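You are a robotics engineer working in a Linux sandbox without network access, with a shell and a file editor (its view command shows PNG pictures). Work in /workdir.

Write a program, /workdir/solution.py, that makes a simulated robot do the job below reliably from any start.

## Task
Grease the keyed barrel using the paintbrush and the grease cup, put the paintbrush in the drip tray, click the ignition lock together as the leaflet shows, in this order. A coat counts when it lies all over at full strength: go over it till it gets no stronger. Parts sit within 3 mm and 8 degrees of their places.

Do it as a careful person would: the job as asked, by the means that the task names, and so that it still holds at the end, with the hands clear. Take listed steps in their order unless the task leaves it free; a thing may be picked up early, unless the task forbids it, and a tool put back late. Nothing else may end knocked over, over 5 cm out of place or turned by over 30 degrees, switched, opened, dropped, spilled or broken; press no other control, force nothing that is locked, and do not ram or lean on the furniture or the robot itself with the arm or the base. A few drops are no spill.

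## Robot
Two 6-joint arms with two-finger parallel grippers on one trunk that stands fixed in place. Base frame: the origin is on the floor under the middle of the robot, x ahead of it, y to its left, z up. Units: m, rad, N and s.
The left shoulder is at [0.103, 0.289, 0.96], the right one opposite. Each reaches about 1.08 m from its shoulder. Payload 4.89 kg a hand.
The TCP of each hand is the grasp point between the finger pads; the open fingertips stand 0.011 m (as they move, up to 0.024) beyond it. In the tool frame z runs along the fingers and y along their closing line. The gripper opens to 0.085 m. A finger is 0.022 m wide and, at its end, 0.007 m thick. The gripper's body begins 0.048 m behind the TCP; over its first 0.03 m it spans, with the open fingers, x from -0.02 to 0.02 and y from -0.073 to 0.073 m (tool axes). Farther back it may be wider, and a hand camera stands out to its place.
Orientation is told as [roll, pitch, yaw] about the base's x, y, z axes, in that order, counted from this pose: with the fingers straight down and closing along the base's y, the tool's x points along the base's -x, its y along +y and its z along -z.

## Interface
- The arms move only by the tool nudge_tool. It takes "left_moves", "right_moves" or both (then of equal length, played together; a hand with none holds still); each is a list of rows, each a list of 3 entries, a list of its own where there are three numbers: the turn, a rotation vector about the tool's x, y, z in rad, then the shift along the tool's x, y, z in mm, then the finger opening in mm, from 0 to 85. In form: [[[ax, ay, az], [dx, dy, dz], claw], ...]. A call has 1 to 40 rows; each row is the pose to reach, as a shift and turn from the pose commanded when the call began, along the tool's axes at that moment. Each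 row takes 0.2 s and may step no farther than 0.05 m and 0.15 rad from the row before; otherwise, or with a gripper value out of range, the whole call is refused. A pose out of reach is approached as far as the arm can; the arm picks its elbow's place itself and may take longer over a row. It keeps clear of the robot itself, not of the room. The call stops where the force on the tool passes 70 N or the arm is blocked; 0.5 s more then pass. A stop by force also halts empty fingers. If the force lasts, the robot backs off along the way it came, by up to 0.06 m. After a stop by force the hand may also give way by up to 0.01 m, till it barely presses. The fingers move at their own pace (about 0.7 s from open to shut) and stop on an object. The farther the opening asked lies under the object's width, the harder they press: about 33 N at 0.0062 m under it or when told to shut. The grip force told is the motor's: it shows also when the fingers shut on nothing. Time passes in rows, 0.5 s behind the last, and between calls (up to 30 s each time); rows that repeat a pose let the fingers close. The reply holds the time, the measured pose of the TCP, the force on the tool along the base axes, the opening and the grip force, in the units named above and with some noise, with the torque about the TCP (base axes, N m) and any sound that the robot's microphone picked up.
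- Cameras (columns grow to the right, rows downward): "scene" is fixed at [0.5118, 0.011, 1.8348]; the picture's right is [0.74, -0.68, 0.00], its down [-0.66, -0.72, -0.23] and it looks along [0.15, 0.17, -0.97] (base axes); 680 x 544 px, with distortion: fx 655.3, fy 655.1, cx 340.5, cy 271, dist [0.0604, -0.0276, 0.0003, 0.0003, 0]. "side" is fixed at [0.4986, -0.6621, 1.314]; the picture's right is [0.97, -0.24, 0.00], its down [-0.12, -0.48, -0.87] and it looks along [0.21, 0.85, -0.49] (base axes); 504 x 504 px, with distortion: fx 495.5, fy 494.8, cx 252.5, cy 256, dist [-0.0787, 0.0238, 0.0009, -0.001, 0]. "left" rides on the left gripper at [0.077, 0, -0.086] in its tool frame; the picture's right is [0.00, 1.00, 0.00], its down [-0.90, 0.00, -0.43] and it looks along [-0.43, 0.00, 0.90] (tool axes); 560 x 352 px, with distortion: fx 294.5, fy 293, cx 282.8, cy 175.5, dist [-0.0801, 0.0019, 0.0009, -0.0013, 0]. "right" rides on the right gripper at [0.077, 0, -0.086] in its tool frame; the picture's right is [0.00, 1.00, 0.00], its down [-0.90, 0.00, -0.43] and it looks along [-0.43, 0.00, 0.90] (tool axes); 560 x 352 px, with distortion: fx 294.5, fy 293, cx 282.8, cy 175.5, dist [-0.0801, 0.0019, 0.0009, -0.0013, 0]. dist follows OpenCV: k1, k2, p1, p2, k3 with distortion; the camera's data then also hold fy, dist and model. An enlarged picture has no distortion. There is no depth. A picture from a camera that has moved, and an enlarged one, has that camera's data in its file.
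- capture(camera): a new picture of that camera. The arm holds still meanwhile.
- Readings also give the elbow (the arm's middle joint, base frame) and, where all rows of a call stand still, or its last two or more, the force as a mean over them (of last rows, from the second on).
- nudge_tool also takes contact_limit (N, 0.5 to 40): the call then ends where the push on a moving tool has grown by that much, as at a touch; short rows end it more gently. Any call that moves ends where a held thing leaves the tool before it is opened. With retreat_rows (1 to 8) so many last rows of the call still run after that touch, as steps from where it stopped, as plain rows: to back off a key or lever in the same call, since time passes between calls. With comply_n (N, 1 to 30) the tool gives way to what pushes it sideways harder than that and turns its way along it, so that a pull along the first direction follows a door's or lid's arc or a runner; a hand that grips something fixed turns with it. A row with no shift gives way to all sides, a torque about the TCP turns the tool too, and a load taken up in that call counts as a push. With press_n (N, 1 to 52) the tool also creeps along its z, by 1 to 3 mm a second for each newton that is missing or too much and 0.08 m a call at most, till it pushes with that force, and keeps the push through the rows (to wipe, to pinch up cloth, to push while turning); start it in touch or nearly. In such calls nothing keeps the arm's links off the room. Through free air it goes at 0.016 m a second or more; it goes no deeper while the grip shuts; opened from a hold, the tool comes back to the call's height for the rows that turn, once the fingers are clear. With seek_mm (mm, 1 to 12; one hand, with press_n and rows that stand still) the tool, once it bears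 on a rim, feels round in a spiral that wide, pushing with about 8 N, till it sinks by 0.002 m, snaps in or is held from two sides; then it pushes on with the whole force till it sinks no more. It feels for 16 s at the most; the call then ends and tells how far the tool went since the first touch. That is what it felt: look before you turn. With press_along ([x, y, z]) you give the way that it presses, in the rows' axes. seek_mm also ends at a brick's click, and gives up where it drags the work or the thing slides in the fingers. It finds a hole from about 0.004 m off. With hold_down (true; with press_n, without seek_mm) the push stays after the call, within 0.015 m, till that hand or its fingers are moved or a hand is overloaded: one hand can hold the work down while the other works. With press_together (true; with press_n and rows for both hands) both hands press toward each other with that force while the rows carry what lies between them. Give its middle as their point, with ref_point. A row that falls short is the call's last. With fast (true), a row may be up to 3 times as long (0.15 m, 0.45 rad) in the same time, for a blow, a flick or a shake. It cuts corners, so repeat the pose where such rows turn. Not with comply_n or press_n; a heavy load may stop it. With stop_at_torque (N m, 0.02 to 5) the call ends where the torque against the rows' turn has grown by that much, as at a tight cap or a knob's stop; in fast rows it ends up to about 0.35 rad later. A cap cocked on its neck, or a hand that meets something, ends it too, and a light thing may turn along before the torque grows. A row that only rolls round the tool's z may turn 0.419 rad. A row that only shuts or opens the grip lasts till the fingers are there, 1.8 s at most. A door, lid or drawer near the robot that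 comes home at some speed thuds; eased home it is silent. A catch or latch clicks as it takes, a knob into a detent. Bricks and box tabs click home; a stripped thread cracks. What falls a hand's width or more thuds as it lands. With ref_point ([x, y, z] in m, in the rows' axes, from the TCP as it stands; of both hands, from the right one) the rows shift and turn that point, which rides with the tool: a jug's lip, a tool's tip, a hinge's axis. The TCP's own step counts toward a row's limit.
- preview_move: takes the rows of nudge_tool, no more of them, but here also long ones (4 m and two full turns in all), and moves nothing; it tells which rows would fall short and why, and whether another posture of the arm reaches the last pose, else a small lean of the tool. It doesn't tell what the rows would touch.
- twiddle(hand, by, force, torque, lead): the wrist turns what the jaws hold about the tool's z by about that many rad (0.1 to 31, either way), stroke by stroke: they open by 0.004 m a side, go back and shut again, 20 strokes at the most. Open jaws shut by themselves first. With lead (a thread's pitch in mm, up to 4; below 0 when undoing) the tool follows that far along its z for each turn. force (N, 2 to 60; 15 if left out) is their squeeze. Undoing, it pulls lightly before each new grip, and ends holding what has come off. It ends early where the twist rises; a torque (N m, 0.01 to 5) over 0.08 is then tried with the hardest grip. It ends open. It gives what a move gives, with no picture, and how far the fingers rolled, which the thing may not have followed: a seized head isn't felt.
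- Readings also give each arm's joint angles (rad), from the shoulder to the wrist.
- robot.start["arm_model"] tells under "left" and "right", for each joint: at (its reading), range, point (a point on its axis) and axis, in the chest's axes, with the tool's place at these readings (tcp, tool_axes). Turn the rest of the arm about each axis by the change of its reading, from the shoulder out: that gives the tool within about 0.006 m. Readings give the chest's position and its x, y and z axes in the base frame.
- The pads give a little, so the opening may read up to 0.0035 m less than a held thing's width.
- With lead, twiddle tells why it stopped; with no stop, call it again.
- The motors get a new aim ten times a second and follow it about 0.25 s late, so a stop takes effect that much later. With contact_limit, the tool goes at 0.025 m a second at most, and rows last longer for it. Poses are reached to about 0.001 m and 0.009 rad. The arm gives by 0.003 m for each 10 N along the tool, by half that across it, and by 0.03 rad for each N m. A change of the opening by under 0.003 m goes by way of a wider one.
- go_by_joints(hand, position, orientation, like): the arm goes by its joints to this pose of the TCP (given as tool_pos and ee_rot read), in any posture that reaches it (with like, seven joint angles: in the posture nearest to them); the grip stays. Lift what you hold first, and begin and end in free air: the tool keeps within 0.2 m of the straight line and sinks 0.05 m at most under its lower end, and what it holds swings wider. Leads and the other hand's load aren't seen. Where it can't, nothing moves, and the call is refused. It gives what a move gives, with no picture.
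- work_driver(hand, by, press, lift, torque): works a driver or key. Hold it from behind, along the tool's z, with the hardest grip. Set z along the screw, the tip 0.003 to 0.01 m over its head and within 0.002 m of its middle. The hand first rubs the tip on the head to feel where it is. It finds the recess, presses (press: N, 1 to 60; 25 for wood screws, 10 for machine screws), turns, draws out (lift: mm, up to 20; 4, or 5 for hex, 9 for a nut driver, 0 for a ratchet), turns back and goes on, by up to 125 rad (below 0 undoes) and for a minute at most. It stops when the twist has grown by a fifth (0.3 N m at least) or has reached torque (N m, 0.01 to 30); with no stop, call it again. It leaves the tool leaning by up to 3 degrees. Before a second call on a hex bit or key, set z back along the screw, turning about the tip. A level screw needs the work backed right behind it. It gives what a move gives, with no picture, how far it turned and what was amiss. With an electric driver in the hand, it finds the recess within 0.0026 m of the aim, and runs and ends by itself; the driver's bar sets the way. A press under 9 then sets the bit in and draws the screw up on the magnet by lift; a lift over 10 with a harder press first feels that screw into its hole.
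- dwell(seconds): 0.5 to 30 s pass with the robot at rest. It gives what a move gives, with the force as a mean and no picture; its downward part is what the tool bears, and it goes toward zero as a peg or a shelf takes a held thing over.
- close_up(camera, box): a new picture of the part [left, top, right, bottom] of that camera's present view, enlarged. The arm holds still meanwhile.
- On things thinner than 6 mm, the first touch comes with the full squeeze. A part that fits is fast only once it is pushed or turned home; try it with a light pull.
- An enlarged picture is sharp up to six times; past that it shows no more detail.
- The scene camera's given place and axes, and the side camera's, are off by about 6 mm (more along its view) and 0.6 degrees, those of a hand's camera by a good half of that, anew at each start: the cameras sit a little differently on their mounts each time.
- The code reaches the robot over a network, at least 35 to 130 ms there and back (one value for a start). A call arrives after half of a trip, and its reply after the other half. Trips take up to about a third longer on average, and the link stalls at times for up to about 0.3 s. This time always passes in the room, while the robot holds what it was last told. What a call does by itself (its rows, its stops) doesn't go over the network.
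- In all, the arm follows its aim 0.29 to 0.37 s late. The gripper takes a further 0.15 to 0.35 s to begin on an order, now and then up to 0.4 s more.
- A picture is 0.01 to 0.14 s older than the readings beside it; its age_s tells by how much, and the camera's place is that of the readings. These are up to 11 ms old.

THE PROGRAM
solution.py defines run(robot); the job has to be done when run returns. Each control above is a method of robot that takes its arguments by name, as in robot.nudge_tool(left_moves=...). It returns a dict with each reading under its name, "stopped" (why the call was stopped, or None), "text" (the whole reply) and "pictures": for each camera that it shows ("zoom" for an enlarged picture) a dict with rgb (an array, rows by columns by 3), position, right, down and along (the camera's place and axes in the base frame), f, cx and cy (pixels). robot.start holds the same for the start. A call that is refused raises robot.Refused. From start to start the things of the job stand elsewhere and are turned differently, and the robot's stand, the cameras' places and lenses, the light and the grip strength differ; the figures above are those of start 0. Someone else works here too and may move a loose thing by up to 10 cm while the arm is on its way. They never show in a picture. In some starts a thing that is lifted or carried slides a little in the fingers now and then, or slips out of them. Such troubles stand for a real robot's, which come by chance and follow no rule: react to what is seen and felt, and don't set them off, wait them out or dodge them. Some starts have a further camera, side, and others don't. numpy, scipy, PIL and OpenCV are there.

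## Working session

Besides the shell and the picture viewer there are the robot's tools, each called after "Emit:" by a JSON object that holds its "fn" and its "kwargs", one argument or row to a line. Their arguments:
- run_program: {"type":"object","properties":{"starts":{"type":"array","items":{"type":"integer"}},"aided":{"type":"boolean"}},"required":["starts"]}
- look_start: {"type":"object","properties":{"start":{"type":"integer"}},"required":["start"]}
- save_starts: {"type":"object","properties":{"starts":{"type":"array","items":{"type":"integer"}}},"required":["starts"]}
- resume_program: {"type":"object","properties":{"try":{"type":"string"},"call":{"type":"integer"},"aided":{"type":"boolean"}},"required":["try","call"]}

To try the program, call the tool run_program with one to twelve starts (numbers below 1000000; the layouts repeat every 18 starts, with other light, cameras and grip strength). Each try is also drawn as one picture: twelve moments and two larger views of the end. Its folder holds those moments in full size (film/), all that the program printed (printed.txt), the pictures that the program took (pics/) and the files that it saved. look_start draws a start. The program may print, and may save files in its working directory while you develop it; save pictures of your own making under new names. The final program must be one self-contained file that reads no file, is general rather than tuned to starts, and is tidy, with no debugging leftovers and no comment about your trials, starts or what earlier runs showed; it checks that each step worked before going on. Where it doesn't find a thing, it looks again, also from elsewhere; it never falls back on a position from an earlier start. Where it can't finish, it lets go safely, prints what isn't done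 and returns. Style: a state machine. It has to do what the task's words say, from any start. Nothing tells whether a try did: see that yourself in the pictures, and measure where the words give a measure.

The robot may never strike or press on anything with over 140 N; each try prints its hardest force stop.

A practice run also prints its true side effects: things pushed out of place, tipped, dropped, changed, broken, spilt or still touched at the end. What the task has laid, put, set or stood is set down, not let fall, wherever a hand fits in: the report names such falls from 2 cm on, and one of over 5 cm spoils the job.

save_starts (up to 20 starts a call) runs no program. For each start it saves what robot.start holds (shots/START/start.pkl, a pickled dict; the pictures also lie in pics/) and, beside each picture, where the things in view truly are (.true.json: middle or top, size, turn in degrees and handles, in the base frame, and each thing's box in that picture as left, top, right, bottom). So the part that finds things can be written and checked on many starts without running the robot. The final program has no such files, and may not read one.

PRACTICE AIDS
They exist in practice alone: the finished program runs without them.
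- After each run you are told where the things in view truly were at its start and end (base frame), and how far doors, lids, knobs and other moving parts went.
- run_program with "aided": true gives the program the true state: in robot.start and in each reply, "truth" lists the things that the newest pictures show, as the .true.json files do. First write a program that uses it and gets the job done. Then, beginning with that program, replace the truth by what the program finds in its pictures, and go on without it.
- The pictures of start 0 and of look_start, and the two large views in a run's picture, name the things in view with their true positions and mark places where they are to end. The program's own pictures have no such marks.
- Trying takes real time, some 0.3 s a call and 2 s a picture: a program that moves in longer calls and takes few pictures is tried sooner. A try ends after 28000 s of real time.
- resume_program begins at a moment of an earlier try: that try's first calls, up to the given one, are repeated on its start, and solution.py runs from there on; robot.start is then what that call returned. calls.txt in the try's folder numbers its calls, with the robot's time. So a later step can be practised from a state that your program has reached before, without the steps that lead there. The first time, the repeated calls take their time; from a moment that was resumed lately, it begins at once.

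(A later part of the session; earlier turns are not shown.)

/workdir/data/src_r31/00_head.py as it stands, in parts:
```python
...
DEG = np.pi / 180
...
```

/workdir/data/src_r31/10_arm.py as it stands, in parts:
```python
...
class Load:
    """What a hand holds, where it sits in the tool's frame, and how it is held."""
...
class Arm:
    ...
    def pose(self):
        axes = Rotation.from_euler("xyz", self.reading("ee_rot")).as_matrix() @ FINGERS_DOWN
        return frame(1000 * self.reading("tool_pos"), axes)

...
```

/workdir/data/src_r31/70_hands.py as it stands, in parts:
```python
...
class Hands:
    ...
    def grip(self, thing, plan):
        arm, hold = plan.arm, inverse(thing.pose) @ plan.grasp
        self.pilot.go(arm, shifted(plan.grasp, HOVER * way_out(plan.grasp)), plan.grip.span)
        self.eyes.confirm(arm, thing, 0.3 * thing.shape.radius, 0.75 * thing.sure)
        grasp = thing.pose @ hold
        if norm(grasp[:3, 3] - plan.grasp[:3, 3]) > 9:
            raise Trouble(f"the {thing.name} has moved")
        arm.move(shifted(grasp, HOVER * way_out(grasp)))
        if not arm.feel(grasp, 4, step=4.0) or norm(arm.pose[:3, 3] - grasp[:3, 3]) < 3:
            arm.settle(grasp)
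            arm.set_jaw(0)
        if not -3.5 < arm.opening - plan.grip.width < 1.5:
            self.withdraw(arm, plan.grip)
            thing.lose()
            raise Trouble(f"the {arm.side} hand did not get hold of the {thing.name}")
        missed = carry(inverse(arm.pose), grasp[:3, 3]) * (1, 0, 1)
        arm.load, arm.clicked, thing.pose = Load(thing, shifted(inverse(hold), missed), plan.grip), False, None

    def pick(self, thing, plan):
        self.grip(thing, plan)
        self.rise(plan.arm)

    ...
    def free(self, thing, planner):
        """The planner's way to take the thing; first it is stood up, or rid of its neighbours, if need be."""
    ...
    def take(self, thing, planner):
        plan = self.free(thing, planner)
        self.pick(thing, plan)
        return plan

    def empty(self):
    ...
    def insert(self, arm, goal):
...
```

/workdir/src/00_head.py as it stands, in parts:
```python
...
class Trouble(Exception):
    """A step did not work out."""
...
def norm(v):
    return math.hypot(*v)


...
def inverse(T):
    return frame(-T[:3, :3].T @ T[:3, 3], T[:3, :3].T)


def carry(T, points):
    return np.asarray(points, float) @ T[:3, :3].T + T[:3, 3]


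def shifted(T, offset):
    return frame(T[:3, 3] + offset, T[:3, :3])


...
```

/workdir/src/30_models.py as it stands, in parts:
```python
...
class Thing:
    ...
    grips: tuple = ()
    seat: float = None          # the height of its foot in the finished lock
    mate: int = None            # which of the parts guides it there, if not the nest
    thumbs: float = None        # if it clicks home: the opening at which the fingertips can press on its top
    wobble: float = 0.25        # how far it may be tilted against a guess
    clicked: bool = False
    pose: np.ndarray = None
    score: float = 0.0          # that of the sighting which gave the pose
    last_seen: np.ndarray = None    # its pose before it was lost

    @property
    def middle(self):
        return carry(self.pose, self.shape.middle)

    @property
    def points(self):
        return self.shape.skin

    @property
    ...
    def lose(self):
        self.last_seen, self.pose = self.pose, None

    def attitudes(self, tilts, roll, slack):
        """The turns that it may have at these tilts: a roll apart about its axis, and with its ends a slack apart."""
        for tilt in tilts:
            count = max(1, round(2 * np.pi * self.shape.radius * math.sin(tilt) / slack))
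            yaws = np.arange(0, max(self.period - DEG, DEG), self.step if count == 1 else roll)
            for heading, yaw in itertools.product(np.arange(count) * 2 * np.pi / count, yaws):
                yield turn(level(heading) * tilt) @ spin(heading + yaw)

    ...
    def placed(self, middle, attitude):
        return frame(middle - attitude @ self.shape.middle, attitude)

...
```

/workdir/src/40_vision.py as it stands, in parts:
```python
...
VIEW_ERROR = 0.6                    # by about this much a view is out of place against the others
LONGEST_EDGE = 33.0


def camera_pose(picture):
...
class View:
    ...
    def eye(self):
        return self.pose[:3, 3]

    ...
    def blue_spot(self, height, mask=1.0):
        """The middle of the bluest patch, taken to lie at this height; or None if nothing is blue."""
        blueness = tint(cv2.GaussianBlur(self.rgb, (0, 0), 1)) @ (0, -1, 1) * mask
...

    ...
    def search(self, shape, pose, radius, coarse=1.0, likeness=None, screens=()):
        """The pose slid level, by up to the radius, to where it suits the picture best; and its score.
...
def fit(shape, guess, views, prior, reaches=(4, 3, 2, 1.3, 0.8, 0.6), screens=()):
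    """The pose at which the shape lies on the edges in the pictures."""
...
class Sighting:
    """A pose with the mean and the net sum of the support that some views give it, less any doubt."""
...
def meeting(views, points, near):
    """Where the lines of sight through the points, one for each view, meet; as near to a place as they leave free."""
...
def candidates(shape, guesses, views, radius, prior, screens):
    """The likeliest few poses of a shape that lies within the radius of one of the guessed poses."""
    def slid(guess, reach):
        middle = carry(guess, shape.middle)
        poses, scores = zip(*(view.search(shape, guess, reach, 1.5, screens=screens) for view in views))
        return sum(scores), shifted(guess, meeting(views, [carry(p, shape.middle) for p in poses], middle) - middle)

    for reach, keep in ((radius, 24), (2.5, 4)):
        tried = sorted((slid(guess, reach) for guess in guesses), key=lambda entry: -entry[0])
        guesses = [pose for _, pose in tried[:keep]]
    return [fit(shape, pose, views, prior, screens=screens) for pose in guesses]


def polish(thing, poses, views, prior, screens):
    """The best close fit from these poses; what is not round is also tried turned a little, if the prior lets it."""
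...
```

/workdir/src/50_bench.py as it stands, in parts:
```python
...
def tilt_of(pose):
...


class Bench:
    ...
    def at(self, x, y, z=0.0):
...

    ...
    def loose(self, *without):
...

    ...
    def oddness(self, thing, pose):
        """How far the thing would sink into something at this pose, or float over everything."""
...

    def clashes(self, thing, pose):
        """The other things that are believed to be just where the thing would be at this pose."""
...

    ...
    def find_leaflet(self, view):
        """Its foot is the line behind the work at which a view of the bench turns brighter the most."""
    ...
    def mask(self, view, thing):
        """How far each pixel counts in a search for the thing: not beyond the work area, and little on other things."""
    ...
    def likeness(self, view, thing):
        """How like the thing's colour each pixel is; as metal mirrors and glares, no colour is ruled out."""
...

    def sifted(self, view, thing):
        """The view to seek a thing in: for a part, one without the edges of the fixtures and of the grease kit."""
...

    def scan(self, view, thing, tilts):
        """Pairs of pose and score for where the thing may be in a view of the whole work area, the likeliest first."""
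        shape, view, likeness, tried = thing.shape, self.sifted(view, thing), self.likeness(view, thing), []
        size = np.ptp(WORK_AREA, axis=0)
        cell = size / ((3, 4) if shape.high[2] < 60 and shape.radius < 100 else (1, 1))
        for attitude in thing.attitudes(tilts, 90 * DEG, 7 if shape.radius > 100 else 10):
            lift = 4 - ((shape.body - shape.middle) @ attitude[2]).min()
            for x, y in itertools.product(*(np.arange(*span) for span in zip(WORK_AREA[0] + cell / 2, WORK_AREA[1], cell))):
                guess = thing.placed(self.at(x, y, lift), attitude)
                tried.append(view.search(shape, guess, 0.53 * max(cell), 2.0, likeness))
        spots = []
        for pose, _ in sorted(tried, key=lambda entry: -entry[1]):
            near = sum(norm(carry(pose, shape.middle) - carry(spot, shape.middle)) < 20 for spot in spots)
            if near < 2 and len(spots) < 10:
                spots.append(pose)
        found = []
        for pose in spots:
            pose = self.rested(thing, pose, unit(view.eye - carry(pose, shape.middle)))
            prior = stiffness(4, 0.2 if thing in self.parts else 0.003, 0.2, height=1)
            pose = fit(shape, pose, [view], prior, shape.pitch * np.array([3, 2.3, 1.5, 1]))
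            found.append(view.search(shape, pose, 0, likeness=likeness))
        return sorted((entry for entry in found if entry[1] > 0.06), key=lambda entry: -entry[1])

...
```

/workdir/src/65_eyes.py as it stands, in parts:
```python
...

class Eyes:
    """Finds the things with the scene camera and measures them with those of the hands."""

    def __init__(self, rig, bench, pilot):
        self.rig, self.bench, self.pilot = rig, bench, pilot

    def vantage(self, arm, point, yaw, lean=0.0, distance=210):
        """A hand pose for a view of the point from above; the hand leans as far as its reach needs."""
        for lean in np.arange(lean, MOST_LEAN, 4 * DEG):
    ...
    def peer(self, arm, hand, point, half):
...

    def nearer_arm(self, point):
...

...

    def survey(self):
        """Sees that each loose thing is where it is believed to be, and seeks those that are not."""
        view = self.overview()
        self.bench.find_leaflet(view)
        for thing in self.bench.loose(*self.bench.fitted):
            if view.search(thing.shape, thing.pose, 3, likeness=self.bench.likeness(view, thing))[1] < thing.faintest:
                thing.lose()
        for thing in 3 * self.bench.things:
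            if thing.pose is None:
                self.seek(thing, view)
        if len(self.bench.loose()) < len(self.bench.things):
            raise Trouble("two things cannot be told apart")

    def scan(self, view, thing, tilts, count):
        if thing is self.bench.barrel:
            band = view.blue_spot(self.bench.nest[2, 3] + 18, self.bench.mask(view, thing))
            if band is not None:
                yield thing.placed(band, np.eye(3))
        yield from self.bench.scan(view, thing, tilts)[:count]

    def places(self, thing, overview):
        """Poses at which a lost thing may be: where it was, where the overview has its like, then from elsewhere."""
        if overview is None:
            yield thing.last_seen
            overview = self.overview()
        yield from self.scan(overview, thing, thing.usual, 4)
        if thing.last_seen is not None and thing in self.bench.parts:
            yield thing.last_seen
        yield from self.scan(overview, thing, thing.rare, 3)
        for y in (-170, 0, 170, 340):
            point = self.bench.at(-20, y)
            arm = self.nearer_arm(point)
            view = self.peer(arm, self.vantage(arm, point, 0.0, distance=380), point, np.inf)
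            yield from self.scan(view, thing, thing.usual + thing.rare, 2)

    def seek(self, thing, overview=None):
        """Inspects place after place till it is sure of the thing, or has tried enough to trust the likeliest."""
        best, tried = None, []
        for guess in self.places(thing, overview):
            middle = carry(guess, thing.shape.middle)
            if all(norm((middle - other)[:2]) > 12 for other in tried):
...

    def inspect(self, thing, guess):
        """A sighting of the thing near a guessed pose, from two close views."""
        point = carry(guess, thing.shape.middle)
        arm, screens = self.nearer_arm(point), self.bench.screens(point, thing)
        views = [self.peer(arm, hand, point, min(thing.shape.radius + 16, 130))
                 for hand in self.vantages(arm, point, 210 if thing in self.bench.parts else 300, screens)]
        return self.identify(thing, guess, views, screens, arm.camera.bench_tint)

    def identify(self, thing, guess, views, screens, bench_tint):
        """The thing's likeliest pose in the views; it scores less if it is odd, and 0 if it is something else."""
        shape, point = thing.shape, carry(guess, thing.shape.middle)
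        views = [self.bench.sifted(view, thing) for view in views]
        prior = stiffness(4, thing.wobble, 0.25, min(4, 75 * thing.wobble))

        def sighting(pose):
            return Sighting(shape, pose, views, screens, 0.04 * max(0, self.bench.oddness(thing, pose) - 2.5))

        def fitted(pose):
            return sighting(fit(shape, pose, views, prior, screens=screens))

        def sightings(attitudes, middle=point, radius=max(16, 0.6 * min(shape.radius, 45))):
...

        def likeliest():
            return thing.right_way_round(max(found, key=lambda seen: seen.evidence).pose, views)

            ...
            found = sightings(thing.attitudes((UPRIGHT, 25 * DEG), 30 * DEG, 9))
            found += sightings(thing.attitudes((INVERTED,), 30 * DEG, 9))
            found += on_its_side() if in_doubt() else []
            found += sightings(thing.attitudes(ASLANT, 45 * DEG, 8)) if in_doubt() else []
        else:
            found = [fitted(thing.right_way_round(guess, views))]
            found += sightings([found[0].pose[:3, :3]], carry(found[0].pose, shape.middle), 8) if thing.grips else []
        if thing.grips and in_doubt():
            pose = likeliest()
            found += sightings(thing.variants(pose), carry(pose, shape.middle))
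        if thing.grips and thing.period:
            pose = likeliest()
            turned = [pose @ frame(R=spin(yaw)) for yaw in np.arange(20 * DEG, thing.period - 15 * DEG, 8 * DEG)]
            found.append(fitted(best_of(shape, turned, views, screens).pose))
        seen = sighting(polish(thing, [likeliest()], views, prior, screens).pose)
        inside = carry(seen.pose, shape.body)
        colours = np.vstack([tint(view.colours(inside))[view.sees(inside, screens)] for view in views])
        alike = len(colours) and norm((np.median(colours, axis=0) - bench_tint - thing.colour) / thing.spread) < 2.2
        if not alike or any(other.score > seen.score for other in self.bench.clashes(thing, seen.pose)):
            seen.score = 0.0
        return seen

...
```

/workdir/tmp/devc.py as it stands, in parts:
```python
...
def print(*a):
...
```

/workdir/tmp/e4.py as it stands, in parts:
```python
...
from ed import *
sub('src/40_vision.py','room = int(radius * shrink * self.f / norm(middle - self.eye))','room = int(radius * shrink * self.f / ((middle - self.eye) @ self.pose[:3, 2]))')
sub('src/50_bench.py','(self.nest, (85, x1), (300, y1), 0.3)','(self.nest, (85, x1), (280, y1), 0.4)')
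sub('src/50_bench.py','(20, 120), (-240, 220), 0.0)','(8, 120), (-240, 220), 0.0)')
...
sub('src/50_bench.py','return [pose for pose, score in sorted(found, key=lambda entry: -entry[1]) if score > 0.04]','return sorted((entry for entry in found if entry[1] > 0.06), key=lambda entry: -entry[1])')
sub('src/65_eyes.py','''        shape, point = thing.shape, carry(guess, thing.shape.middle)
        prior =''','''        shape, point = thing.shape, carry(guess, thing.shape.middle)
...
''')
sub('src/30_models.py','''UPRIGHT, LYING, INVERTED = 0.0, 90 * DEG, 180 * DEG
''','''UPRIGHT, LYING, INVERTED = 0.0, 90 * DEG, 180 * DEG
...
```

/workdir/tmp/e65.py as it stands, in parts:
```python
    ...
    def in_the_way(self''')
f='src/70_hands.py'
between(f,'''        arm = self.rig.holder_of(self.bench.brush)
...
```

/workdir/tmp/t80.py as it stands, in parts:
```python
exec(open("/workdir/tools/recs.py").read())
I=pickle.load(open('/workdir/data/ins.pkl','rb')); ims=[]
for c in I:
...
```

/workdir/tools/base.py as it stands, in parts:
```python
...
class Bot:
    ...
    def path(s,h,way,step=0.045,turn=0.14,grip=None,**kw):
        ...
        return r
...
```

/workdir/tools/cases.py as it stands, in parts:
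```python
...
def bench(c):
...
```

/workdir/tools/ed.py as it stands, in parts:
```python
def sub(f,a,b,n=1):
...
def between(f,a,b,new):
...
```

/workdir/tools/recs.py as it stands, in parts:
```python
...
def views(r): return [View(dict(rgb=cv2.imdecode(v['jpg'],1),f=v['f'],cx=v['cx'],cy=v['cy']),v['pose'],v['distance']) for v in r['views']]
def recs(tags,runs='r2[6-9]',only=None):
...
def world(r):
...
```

View /workdir/tmp/o.jpg

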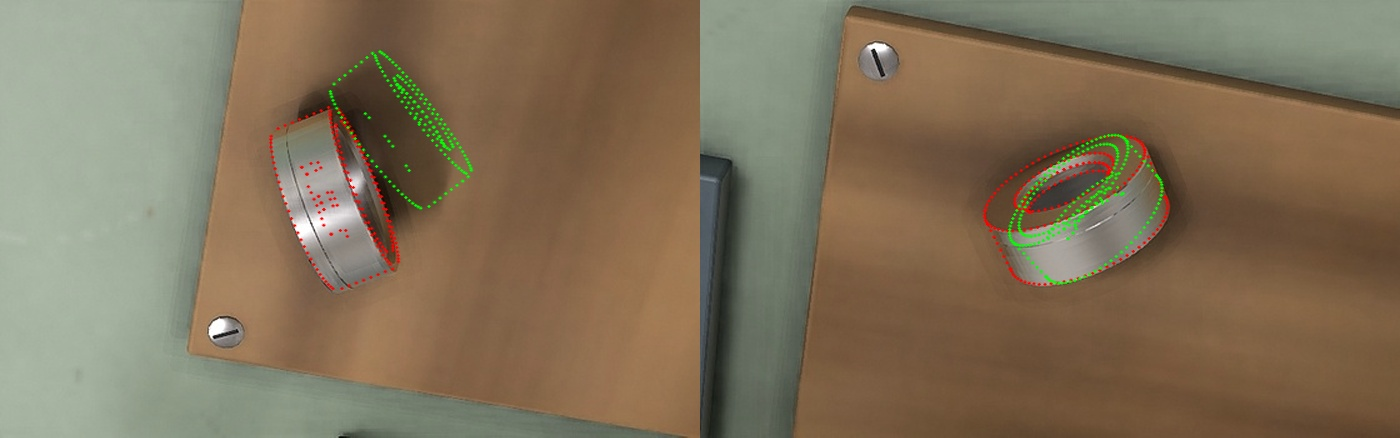

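```bash
cd /workdir; export OMP_NUM_THREADS=1; cat > tmp/e5.py <<'E'
import sys; sys.path.insert(0,'/workdir/tools')
from ed import *
f='src/40_vision.py'
between(f,"    def slid(guess, reach):","    return [fit(shape, pose, views, prior, screens=screens) for pose in guesses]",'''    def slid(guess, reach):
        middle = carry(guess, shape.middle)
        poses, scores = zip(*(view.search(shape, guess, reach, 1.5, screens=screens) for view in views))
        shift = meeting(views, [carry(pose, shape.middle) for pose in poses], middle) - middle
        return sum(scores), poses if shift[2] < -DEEPEST else [shifted(guess, shift)]

    for reach, keep in ((radius, 24), (2.5, 4)):
        tried = sorted((slid(guess, reach) for guess in guesses), key=lambda entry: -entry[0])
        guesses = [pose for _, poses in tried[:keep] for pose in poses]
''')
sub(f,"LONGEST_EDGE = 33.0\n","LONGEST_EDGE = 33.0\nDEEPEST = 20.0                      # views that meet farther under a guess do not show the same thing\n")
f='src/65_eyes.py'
between(f,"    def survey(self):","    def inspect(self, thing, guess):",'''    def survey(self):
        """Sees that each loose thing is where it is believed to be, and seeks those that are not; plain ones first."""
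        view = self.overview()
        self.bench.find_leaflet(view)
        for thing in self.bench.loose(*self.bench.fitted):
            if view.search(thing.shape, thing.pose, 3, likeness=self.bench.likeness(view, thing))[1] < thing.faintest:
                thing.lose()
        for thing in self.bench.things:
            if thing.pose is None:
                self.try_places(thing, itertools.islice(self.places(thing, view), 1), thing.sure)
        for thing in 2 * self.bench.things:
            if thing.pose is None:
                self.seek(thing, view)
        if len(self.bench.loose()) < len(self.bench.things):
            raise Trouble("two things cannot be told apart")

    def by_its_band(self, view, thing):
        """The barrel is the one thing with a blue band."""
        band = view.blue_spot(self.bench.nest[2, 3] + 18, self.bench.mask(view, thing))
        return [thing.placed(band, np.eye(3))] if thing is self.bench.barrel and band is not None else []

    def places(self, thing, overview):
        """Poses at which a lost thing may be: where it was, where the overview has its like, then from elsewhere."""
        if overview is None:
            yield thing.last_seen
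            overview = self.overview()
        yield from self.by_its_band(overview, thing)
        usual = self.bench.scan(overview, thing, thing.usual)
        yield from likeliest(usual, 3, 0.25)
        if thing.last_seen is not None and thing in self.bench.parts:
            yield thing.last_seen
        yield from likeliest(usual + self.bench.scan(overview, thing, thing.rare), 8)
        for y in (-170, 0, 170, 340):
            point = self.bench.at(-20, y)
            arm = self.nearer_arm(point)
            view = self.peer(arm, self.vantage(arm, point, 0.0, distance=380), point, np.inf)
            yield from self.by_its_band(view, thing)
            yield from likeliest(self.bench.scan(view, thing, thing.usual + thing.rare), 2)

    def try_places(self, thing, places, least):
        """Inspects place after place till it is sure of the thing, or has tried enough to trust the likeliest."""
        found, tried = [], []
        for guess in places:
            middle = carry(guess, thing.shape.middle)
            if all(norm((middle - other)[:2]) > 12 for other in tried):
                tried.append(middle)
                found += [seen for seen in [self.inspect(thing, guess)] if seen.score > least]
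                if any(thing.trust(seen) > thing.sure * (1 if len(tried) < 6 else 0.85) for seen in found):
                    break
        if found:
            best = max(found, key=thing.trust)
            for other in self.bench.clashes(thing, best.pose):
                other.lose()
            thing.pose, thing.score = best.pose, best.score

    def seek(self, thing, overview=None):
        self.try_places(thing, self.places(thing, overview), 0.66 * thing.sure)
        if thing.pose is None:
            raise Trouble(f"the {thing.name} is not to be found")

''')
sub(f,'''        views = [self.bench.sifted(view, thing) for view in views]
''','''        whole, views = views, [self.bench.sifted(view, thing) for view in views]
''')
sub(f,'''        def sighting(pose):
            return Sighting(shape, pose, views, screens, 0.04 * max(0, self.bench.oddness(thing, pose) - 2.5))
''','''        def sighting(pose):
            doubt = 0.04 * max(0, self.bench.oddness(thing, pose) - 2.5)
            seen = Sighting(shape, pose, views, screens, doubt)
            seen.score = min(1.25 * seen.score, Sighting(shape, pose, whole, screens, doubt).score)
            return seen
''')
sub(f,"        def likeliest():","        def best_pose():")
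sub(f,"pose = likeliest()","pose = best_pose()",2)
sub(f,"polish(thing, [likeliest()], views, prior, screens)","polish(thing, [best_pose()], whole, prior, screens)")
sub(f,'''class Eyes:''','''def likeliest(scored, count, least=0.06):
    """From pairs of pose and score, the best few poses that score over the least."""
    return [pose for pose, score in sorted(scored, key=lambda entry: -entry[1])[:count] if score > least]


class Eyes:''')
f='src/50_bench.py'
sub(f,"        return sorted((entry for entry in found if entry[1] > 0.06), key=lambda entry: -entry[1])","        return found")
sub(f,"in a view of the whole work area, the likeliest first.","in a view of the whole work area.")
f='src/30_models.py'
sub(f,"    last_seen: np.ndarray = None    # its pose before it was lost\n","    last_seen: np.ndarray = None    # its pose before it was lost\n    letdowns: tuple = ()        # the places at which it was believed to be and could not be taken\n")
sub(f,'''    def attitudes(self''','''    def trust(self, seen):
        """A sighting's score, less something for each letdown at that place."""
        return seen.score - 0.1 * sum(norm(carry(seen.pose, self.shape.middle) - place) < 12 for place in self.letdowns)

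    def attitudes(self''')
f='src/70_hands.py'
sub(f,"0.75 * thing.sure)","0.75 * min(thing.sure, thing.score))")
sub(f,'''        plan = self.free(thing, planner)
        self.pick(thing, plan)
        return plan
''','''        plan = self.free(thing, planner)
        self.pick(thing, plan)
        return plan
''')
E
python tmp/e5.py; cat tools/ed.py; cat tools/build.sh; python tmp/t80.py | tail -8
```

```text
def sub(f,a,b,n=1):
    f='/workdir/'+f; s=open(f).read(); assert s.count(a)>=1,(f,a); assert n==0 or s.count(a)==n,(f,a,s.count(a)); open(f,'w').write(s.replace(a,b))
def between(f,a,b,new):
    f='/workdir/'+f; s=open(f).read(); i=s.index(a); j=s.index(b,i) if b else len(s); open(f,'w').write(s[:i]+new+s[j:])
#!/bin/bash
cd /workdir; cat src/*.py "$@" > solution.py; python3 -m pyflakes solution.py 2>/dev/null; python3 -c "compile(open('solution.py').read(),'s','exec')"
20 [0.2, 0.3] [  7.5   3.  -21.1]
32 [0.23, 0.2] [  5.3  -0.3 -18.6]
44 [0.24, 0.13] [ 1.  10.1  5. ]
180 0.50 105 [-0.2  0.3  1.7]
0 0.53 120 [-0.2  0.3  1.7]
174 0.44 81 [ 1.3  0.  -0.8]
9 0.45 82 [ 0.6 -0.6 -0.8]
guess [ 3.2 -3.6  0.6] [array([-14.9,  84.6, 190.2]), array([-85.3, -21.8, 189.4])] 0.5141371002696962 [-0.1  0.2  0.9]
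```

```bash
cd /workdir; export OMP_NUM_THREADS=1; cat > tmp/e6.py <<'E'
import sys; sys.path.insert(0,'/workdir/tools')
from ed import *
f='src/70_hands.py'
sub(f,'''        arm, hold = plan.arm, inverse(thing.pose) @ plan.grasp
''','''        arm, hold = plan.arm, inverse(thing.pose) @ plan.grasp
        thing.letdowns += (thing.middle,)
''')
sub(f,'''        arm.load, arm.clicked, thing.pose = Load(thing, shifted(inverse(hold), missed), plan.grip), False, None
''','''        arm.load, arm.clicked = Load(thing, shifted(inverse(hold), missed), plan.grip), False
        thing.pose, thing.letdowns = None, ()
''')
sub(f,'''        thing.lose()
        raise Trouble(f"the {thing.name} cannot be taken where it lies")''','''        thing.letdowns += (thing.middle,)
        thing.lose()
        raise Trouble(f"the {thing.name} cannot be taken where it lies")''')
sub('src/30_models.py',"# the places at which it was believed to be and could not be taken","# the places at which a hand has gone for it and not got it")
E
python tmp/e6.py
cat > tmp/t81.py <<'E'
exec(open("/workdir/tools/recs.py").read())
cv2.setNumThreads(1)
import collections
T=collections.defaultdict(list); F=collections.defaultdict(list); hist={}
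for name,r in recs(['over'],'r3[01]' if sys.argv[1]=='0' else 'r2[89]'):
    b,E,_=world(r); v=views(r)[0]; b.find_leaflet(v)
    for t in b.loose(*b.fitted):
        s=v.search(t.shape,t.pose,3,likeness=b.likeness(v,t))[1]; T[t.name].append((round(s,2),name,r['n'],round(tilt_of(t.pose)/DEG)))
        hist.setdefault((name,t.name),t.pose)
    for t in b.things:
        p=hist.get((name,t.name))
        if p is None or t.pose is None: continue
        if t in b.parts and norm(p[:3,3]-t.pose[:3,3])>25 or t is b.brush and norm(p[:3,3]-t.pose[:3,3])>40:
            F[t.name].append((round(v.search(t.shape,p,3,likeness=b.likeness(v,t))[1],2),name,r['n']))
        if t in (b.cup,b.tray) and r['n']%3==0:
            for d in ((15,0,0),(0,20,0),(-40,30,0)): F[t.name].append((round(v.search(t.shape,shifted(t.pose,d),3,likeness=b.likeness(v,t))[1],2),d))
for k in T:
    a=np.array([x[0] for x in T[k]]); print(k,len(a),np.percentile(a,[1,5,25,50])*100,sorted(T[k])[:5]); print('     false',len(F[k]),sorted(F[k])[::-1][:4])
E
(python tmp/t81.py 0 > tmp/a0.txt &  python tmp/t81.py 1 > tmp/a1.txt; wait); cat tmp/a0.txt tmp/a1.txt
```

```text
grease cup 303 [47. 48. 63. 64.] [(-0.03, 'r30/9', 106, 0), (-0.02, 'r30/7', 89, 0), (0.47, 'r30/13', 128, 0), (0.47, 'r30/13', 147, 0), (0.48, 'r30/13', 171, 0)]
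     false 372 [(0.47, (15, 0, 0)), (0.47, (15, 0, 0)), (0.47, (15, 0, 0)), (0.47, (15, 0, 0))]
drip tray 303 [49. 50. 59. 61.] [(0.48, 'r30/17', 182, 0), (0.49, 'r30/17', 85, 0), (0.49, 'r30/17', 123, 0), (0.49, 'r30/17', 153, 0), (0.5, 'r30/13', 128, 0)]
     false 372 [(0.64, (0, 20, 0)), (0.61, (0, 20, 0)), (0.6, (0, 20, 0)), (0.6, (0, 20, 0))]
paintbrush 279 [35.1 42.5 56.  59. ] [(0.07, 'r31/64', 369, 90), (0.21, 'r30/4', 192, 90), (0.32, 'r30/13', 99, 89), (0.36, 'r30/1', 85, 90), (0.36, 'r30/1', 115, 90)]
     false 84 [(0.04, 'r30/13', 750), (0.04, 'r30/13', 694), (0.04, 'r30/13', 667), (0.04, 'r30/13', 633)]
switch base 77 [35.5 40.8 47.  48. ] [(0.34, 'r30/4', 86, 0), (0.36, 'r30/51', 87, 0), (0.37, 'r30/51', 114, 0), (0.4, 'r30/1', 85, 0), (0.41, 'r31/56', 190, 0)]
     false 218 [(0.03, 'r30/7', 640), (0.03, 'r30/7', 606), (0.03, 'r30/7', 572), (0.03, 'r30/7', 542)]
contact rotor 108 [35.  35.  51.  65.5] [(0.02, 'r30/9', 209, 25), (0.35, 'r31/57', 122, 90), (0.35, 'r31/57', 206, 90), (0.35, 'r31/57', 280, 90), (0.35, 'r31/57', 346, 90)]
     false 189 [(0.04, 'r30/3', 449), (0.04, 'r30/3', 390), (0.04, 'r30/3', 364), (0.04, 'r30/3', 344)]
detent ring 137 [53.7 55.  65.  70. ] [(0.53, 'r31/62', 244, 30), (0.53, 'r31/62', 279, 30), (0.55, 'r30/13', 84, 0), (0.55, 'r30/13', 99, 0), (0.55, 'r30/13', 147, 0)]
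     false 133 [(0.03, 'r31/68', 955), (0.03, 'r31/68', 917), (0.03, 'r31/68', 876), (0.03, 'r31/68', 841)]
ignition housing 190 [32. 40. 43. 46.] [(0.31, 'r30/1', 115, 0), (0.32, 'r30/1', 85, 0), (0.32, 'r30/1', 144, 0), (0.32, 'r30/1', 165, 0), (0.32, 'r30/1', 222, 0)]
     false 93 [(0.07, 'r30/13', 326), (0.01, 'r31/65', 459), (0.01, 'r31/65', 426), (0.01, 'r31/65', 393)]
face cap 230 [18. 25. 50. 54.] [(0.08, 'r30/6', 486, 162), (0.18, 'r30/4', 192, 1), (0.18, 'r30/4', 236, 1), (0.18, 'r30/4', 274, 1), (0.18, 'r30/4', 314, 1)]
     false 35 [(0.33, 'r31/63', 624), (0.33, 'r31/63', 611), (0.02, 'r31/65', 459), (0.02, 'r31/65', 426)]
keyed barrel 258 [27. 28. 31. 36.] [(0.02, 'r30/7', 152, 0), (0.27, 'r30/4', 86, 0), (0.27, 'r30/7', 186, 90), (0.27, 'r30/7', 252, 90), (0.27, 'r30/7', 316, 90)]
     false 15 [(0.03, 'r30/51', 357), (0.01, 'r31/70', 461), (0.0, 'r31/69', 463), (0.0, 'r31/68', 955)]
grease cup 208 [61.  61.4 63.  65. ] [(0.07, 'r28/23', 621, 1), (0.61, 'r28/32', 141, 0), (0.61, 'r28/32', 213, 1), (0.61, 'r28/32', 380, 1), (0.61, 'r28/32', 420, 1)]
     false 186 [(0.49, (15, 0, 0)), (0.49, (15, 0, 0)), (0.45, (15, 0, 0)), (0.44, (15, 0, 0))]
drip tray 208 [35.4 42.  58.  62. ] [(0.22, 'r28/26', 184, 0), (0.3, 'r28/27', 192, 0), (0.35, 'r28/29', 243, 0), (0.4, 'r28/29', 335, 0), (0.42, 'r28/27', 220, 0)]
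     false 186 [(0.57, (0, 20, 0)), (0.56, (0, 20, 0)), (0.56, (0, 20, 0)), (0.56, (0, 20, 0))]
paintbrush 206 [16.4 43.  55.  59. ] [(0.12, 'r28/29', 307, 89), (0.15, 'r29/46', 180, 90), (0.16, 'r28/24', 747, 90), (0.25, 'r29/42', 313, 90), (0.36, 'r28/32', 380, 90)]
     false 34 [(0.01, 'r28/23', 565), (-0.0, 'r29/43', 443), (-0.0, 'r29/43', 412), (0.0, 'r29/43', 378)]
switch base 63 [35.1 39.  41.  45. ] [(0.32, 'r29/36', 233, 0), (0.37, 'r29/37', 195, 0), (0.38, 'r29/45', 190, 0), (0.39, 'r29/47', 237, 0), (0.39, 'r29/51', 218, 0)]
     false 146 [(0.02, 'r29/43', 348), (0.02, 'r29/43', 319), (0.02, 'r29/43', 289), (0.02, 'r28/25', 462)]
contact rotor 84 [37. 42. 47. 64.] [(0.37, 'r29/39', 184, 91), (0.37, 'r29/39', 212, 91), (0.39, 'r29/45', 190, 90), (0.39, 'r29/45', 220, 90), (0.42, 'r28/24', 100, 90)]
     false 124 [(0.03, 'r29/39', 420), (0.03, 'r29/39', 388), (0.03, 'r29/39', 355), (0.03, 'r29/39', 325)]
detent ring 117 [45.3 56.2 68.  70. ] [(0.44, 'r29/36', 262, 1), (0.45, 'r29/36', 291, 1), (0.47, 'r29/36', 233, 1), (0.52, 'r28/26', 259, 30), (0.53, 'r28/26', 184, 30)]
     false 90 [(0.03, 'r29/45', 403), (0.03, 'r29/45', 370), (0.03, 'r29/45', 337), (0.03, 'r29/45', 307)]
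ignition housing 138 [29.  29.8 48.  53. ] [(0.0, 'r28/32', 473, 0), (0.29, 'r28/23', 565, 0), (0.29, 'r28/23', 621, 0), (0.29, 'r28/23', 656, 0), (0.29, 'r29/37', 195, 0)]
     false 58 [(0.01, 'r29/47', 419), (0.01, 'r29/47', 385), (0.01, 'r29/47', 351), (0.01, 'r28/31', 403)]
face cap 170 [31.  32.  52.5 59. ] [(0.31, 'r28/27', 192, 16), (0.31, 'r28/27', 228, 16), (0.31, 'r28/27', 236, 16), (0.31, 'r28/27', 244, 16), (0.31, 'r28/27', 252, 16)]
     false 38 [(0.03, 'r29/40', 385), (0.03, 'r29/40', 350), (0.02, 'r29/47', 419), (0.02, 'r29/47', 385)]
keyed barrel 165 [17.6 32.  35.  38. ] [(0.17, 'r28/23', 565, 96), (0.17, 'r28/23', 691, 96), (0.18, 'r28/23', 621, 96), (0.18, 'r28/23', 656, 96), (0.18, 'r28/23', 722, 96)]
     false 18 [(0.01, 'r29/46', 370), (0.0, 'r29/45', 403), (-0.0, 'r29/43', 443), (0.0, 'r29/42', 553)]
```

```bash
cd /workdir; grep -h MOVED data/r*/log* runs/*/log.txt 2>/dev/null | sed 's/^ *[0-9.]* #[0-9]* *//' | sort -u | cut -c1-130 | awk '{k=$2" "$3; c[k]++; if(c[k]<=7) print}' ; ls data/r31 | head -40; ls runs | tail -20
```

```text
MOVED contact rotor [643. 351. 749.] [692. 366. 749.] -116.0 -116.0 0
MOVED contact rotor [788.  44. 754.] [795.  45. 755.] -8.0 -28.0 37
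MOVED contact rotor [795.  45. 755.] [806.  43. 754.] -28.0 -23.0 53
MOVED contact rotor [924.  86. 749.] [944. 158. 749.] 7.0 6.0 0
MOVED detent ring [638. 188. 744.] [695. 154. 744.] 150.0 150.0 0
MOVED detent ring [695. 154. 744.] [708. 146. 744.] 150.0 151.0 0
MOVED drip tray [ 865. -105.  747.] [ 870. -105.  744.] -91.0 -92.0 None
MOVED drip tray [ 949. -113.  747.] [ 945. -113.  744.] -90.0 -89.0 None
MOVED drip tray [ 949. -113.  747.] [ 945. -113.  744.] -91.0 -89.0 None
MOVED drip tray [861.  29. 747.] [857.  29. 744.] -87.0 -85.0 None
MOVED drip tray [867. -60. 747.] [871. -59. 744.] -92.0 -93.0 None
MOVED drip tray [914.  -7. 747.] [918.  -8. 744.] -90.0 -91.0 None
MOVED drip tray [918.  -7. 747.] [912.  -7. 744.] -90.0 -90.0 None
MOVED face cap [805. -46. 755.] [807. -54. 755.] -5.0 1.0 0
MOVED face cap [859. 311. 745.] [876. 362. 745.] 105.0 107.0 0
MOVED grease cup [ 724. -212.  766.] [ 748. -193.  766.] -95.0 -96.0 0
MOVED grease cup [ 772. -148.  766.] [ 717. -137.  766.] -81.0 -83.0 0
MOVED grease cup [ 773. -210.  766.] [ 828. -208.  766.] -23.0 -22.0 0
MOVED grease cup [ 792. -237.  766.] [ 784. -239.  766.] -54.0 -52.0 0
MOVED grease cup [ 792. -237.  766.] [ 809. -259.  766.] -54.0 -55.0 0
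MOVED grease cup [ 809. -259.  766.] [ 815. -264.  766.] -55.0 -58.0 0
MOVED ignition housing [845. 254. 761.] [895. 278. 761.] -84.0 -79.0 0
MOVED ignition housing [845. 254. 761.] [904. 286. 761.] -84.0 -78.0 0
MOVED ignition housing [874. 184. 769.] [833. 223. 769.] -78.0 -98.0 0
MOVED ignition housing [878.  21. 764.] [862.  29. 766.] -42.0 -76.0 128
MOVED ignition housing [934. 258. 761.] [936. 353. 761.] 105.0 108.0 0
MOVED keyed barrel [781.  61. 765.] [778.  71. 758.] -46.0 104.0 87
MOVED keyed barrel [806.  82. 780.] [781.  61. 765.] -54.0 -46.0 68
MOVED paintbrush [ 821. -122.  778.] [ 828. -123.  761.] 90.0 97.0 52
MOVED paintbrush [923.  -7. 748.] [928.  -8. 748.] 91.0 90.0 0
MOVED switch base [673.  58. 752.] [671.  87. 752.] 145.0 132.0 0
MOVED switch base [794.  62. 760.] [852.  74. 760.] 11.0 15.0 0
MOVED thumb screw [1033.  396.  759.] [1033.  438.  759.] -90.0 -90.0 0
MOVED thumb screw [1033.  438.  759.] [1033.  396.  759.] -90.0 -90.0 0
MOVED thumb screw [1083.  446.  759.] [1083.  488.  759.] -90.0 -90.0 0
MOVED thumb screw [1083.  488.  759.] [1083.  446.  759.] -90.0 -90.0 0
calls54.txt
calls56.txt
calls57.txt
calls59.txt
calls62.txt
calls63.txt
calls64.txt
calls65.txt
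calls66.txt
calls68.txt
calls69.txt
calls70.txt
log54.txt
log56.txt
log57.txt
log59.txt
log62.txt
log63.txt
log64.txt
log65.txt
log66.txt
log68.txt
log69.txt
log70.txt
rec54.pkl
rec56.pkl
rec57.pkl
rec59.pkl
rec62.pkl
rec63.pkl
rec64.pkl
rec65.pkl
rec66.pkl
rec68.pkl
rec69.pkl
rec70.pkl
030_start17
030_start2
030_start3
030_start4
030_start51
030_start6
030_start7
030_start9
031_start54
031_start56
031_start57
031_start59
031_start62
031_start63
031_start64
031_start65
031_start66
031_start68
031_start69
031_start70
```

```bash
cd /workdir; grep -h "trouble" data/r31/log* | sed 's/^ *[0-9.]* #[0-9]* *//' | sort | uniq -c | sort -rn
```

```text
     27 trouble: the keyed barrel slipped out of the left hand
      7 trouble: the face cap is no longer where it was
      4 trouble: the right hand did not get hold of the face cap
      1 trouble: the switch base is no longer where it was
      1 trouble: the keyed barrel is no longer where it was
      1 trouble: the keyed barrel has swung in the fingers
      1 trouble: the face cap has moved
      1 trouble: the contact rotor is no longer where it was
```

```bash
cd /workdir; grep -E " s  [A-Z]|trouble|strength|press 1 \{'rows': 40|spot|gripped" data/r31/log57.txt | cut -c1-140 | head -120
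```

```text
   0.0 #0        0 s  ORIENT
  43.3 #18      43 s  SURVEY
 284.5 #105    284 s  TAKE_BARREL
 299.9 #111    gripped w=6.3 f=36
 301.3 #112  trouble: the keyed barrel slipped out of the left hand
 301.3 #112    301 s  RECOVER
 303.4 #114    303 s  SURVEY
 360.9 #138    361 s  TAKE_BARREL
 383.6 #146    gripped w=14.5 f=38
 443.1 #174    gripped w=6.1 f=37
 444.4 #175    444 s  TAKE_BRUSH
 462.0 #185    gripped w=8.3 f=38
 463.4 #186    463 s  GREASE
 463.4 #186    spot [-34.6 130.1  70. ]
 467.4 #187  trouble: the keyed barrel slipped out of the left hand
 467.4 #187    467 s  RECOVER
 482.6 #196    483 s  SURVEY
 548.6 #222    549 s  TAKE_BARREL
 563.0 #229    gripped w=6.3 f=36
 564.4 #230    564 s  TAKE_BRUSH
 580.1 #238    gripped w=7.6 f=38
 581.7 #239    582 s  GREASE
 581.7 #239    spot [-34.6 130.1  70. ]
 622.8 #256     press 1 {'rows': 40} [-39.4 124.9  69.2] t90 y-44 F[-1.4 -1.4 -0.6]
 643.9 #261  trouble: the keyed barrel slipped out of the left hand
 643.9 #261    644 s  RECOVER
 661.4 #270    661 s  SURVEY
 728.4 #298    728 s  TAKE_BARREL
 744.6 #306    gripped w=6.5 f=37
 746.1 #307    746 s  TAKE_BRUSH
 761.4 #315    gripped w=7.5 f=38
 763.0 #316    763 s  GREASE
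 763.0 #316    spot [-34.6 130.1  70. ]
 789.1 #326     press 1 {'rows': 40} [-39.8 125.1  70.6] t90 y-44 F[-1.2 -1.6 -0.5]
 795.3 #328  trouble: the keyed barrel slipped out of the left hand
 795.3 #328    795 s  RECOVER
 818.8 #339    819 s  SURVEY
 871.3 #362    871 s  TAKE_BARREL
 896.1 #368    gripped w=14.5 f=38
 900.5 #370  trouble: the keyed barrel slipped out of the left hand
 900.5 #370    900 s  RECOVER
 903.2 #372    903 s  SURVEY
 963.7 #400    964 s  TAKE_BARREL
 999.8 #408    gripped w=12.6 f=38
1052.1 #429    gripped w=12.8 f=38
1104.9 #453    gripped w=6.2 f=37
1106.3 #454   1106 s  TAKE_BRUSH
1119.9 #460    gripped w=7.2 f=38
1121.3 #461   1121 s  GREASE
1121.3 #461    spot [-34.6 130.1  70. ]
1146.4 #470     press 1 {'rows': 40} [-37.7 126.8  70.5] t90 y-44 F[-1.2 -1.4  0.1]
1186.3 #481     press 1 {'rows': 40} [-38.7 125.6  70.2] t90 y-44 F[-1.1 -1.3 -0.2]
1194.1 #483  trouble: the keyed barrel slipped out of the left hand
1194.1 #483   1194 s  RECOVER
1217.2 #493   1217 s  SURVEY
1274.8 #520   1275 s  TAKE_BARREL
1303.4 #527    gripped w=12.7 f=38
1359.2 #552    gripped w=6.3 f=38
1360.8 #553   1361 s  TAKE_BRUSH
1377.4 #562    gripped w=7.3 f=38
1379.0 #563   1379 s  GREASE
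1379.0 #563    spot [-34.6 130.1  70. ]
1407.2 #573     press 1 {'rows': 40} [-38.3 126.6  70. ] t90 y-44 F[-1.3 -0.9  0.5]
1417.2 #575  trouble: the keyed barrel slipped out of the left hand
1417.2 #575   1417 s  RECOVER
1441.4 #587   1441 s  SURVEY
1495.0 #612   1495 s  TAKE_BARREL
1520.2 #620    gripped w=12.6 f=37
1578.3 #645    gripped w=6.4 f=37
1579.9 #646   1580 s  TAKE_BRUSH
1595.4 #654    gripped w=6.7 f=38
1596.9 #655   1597 s  GREASE
1596.9 #655    spot [-34.6 130.1  70. ]
1623.9 #666     press 1 {'rows': 40} [-39.2 125.8  70.2] t90 y-44 F[-1.5 -0.8  1.1]
1645.3 #671  trouble: the keyed barrel slipped out of the left hand
1645.3 #671   1645 s  RECOVER
1663.8 #682   1664 s  SURVEY
1730.3 #710   1730 s  TAKE_BARREL
1745.1 #716    gripped w=6.4 f=37
1746.4 #717   1746 s  TAKE_BRUSH
1759.6 #723    gripped w=7.0 f=38
1761.0 #724   1761 s  GREASE
1761.0 #724    spot [-34.6 130.1  70. ]
1791.8 #737     press 1 {'rows': 40} [-38.  124.5  70. ] t90 y-44 F[-0.2 -1.4 -0.7]
1831.1 #748     press 1 {'rows': 40} [-39.6 125.   69.3] t90 y-44 F[-0.8 -0.2 -0.7]
1854.1 #757    strength -1 [[68, 55, 44, 45, 51, 64], [61, 49, 42, 40, 44, 54]]
1862.7 #759  trouble: the keyed barrel slipped out of the left hand
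1862.7 #759   1863 s  RECOVER
1879.5 #768   1880 s  SURVEY
1944.4 #796   1944 s  TAKE_BARREL
1959.1 #803    gripped w=6.6 f=37
1960.7 #804   1961 s  TAKE_BRUSH
1974.9 #811    gripped w=6.6 f=37
1976.2 #812   1976 s  GREASE
1976.2 #812    spot [-34.6 130.1  70. ]
1989.6 #818    strength -1 [[67, 56, 44, 46, 51, 65], [60, 49, 41, 40, 43, 54]]
1999.1 #823    strength 1 [[67, 58, 43, 43, 47, 62], [60, 49, 39, 39, 42, 53]]
1999.1 #823   1999 s  GREASE
1999.1 #823    spot [-34.6 130.1  70. ]
2047.1 #840     press 1 {'rows': 40} [-39.8 123.9  70.1] t90 y-44 F[-0.8 -0.3 -0.2]
2088.7 #853     press 1 {'rows': 40} [-39.5 126.2  70. ] t90 y-43 F[-0.5 -0.4 -0.3]
2098.5 #855  trouble: the keyed barrel slipped out of the left hand
2098.5 #855   2098 s  RECOVER
2122.8 #867   2123 s  SURVEY
2180.0 #896   2180 s  TAKE_BARREL
2203.2 #902    gripped w=6.7 f=37
2256.4 #926    gripped w=6.5 f=37
2258.0 #927   2258 s  TAKE_BRUSH
2272.4 #934    gripped w=6.7 f=37
2273.9 #935   2274 s  GREASE
2273.9 #935    spot [-34.6 130.1  70. ]
2300.2 #945     press 1 {'rows': 40} [-40.1 124.9  69.5] t90 y-43 F[-1.2 -1.1 -0.9]
```

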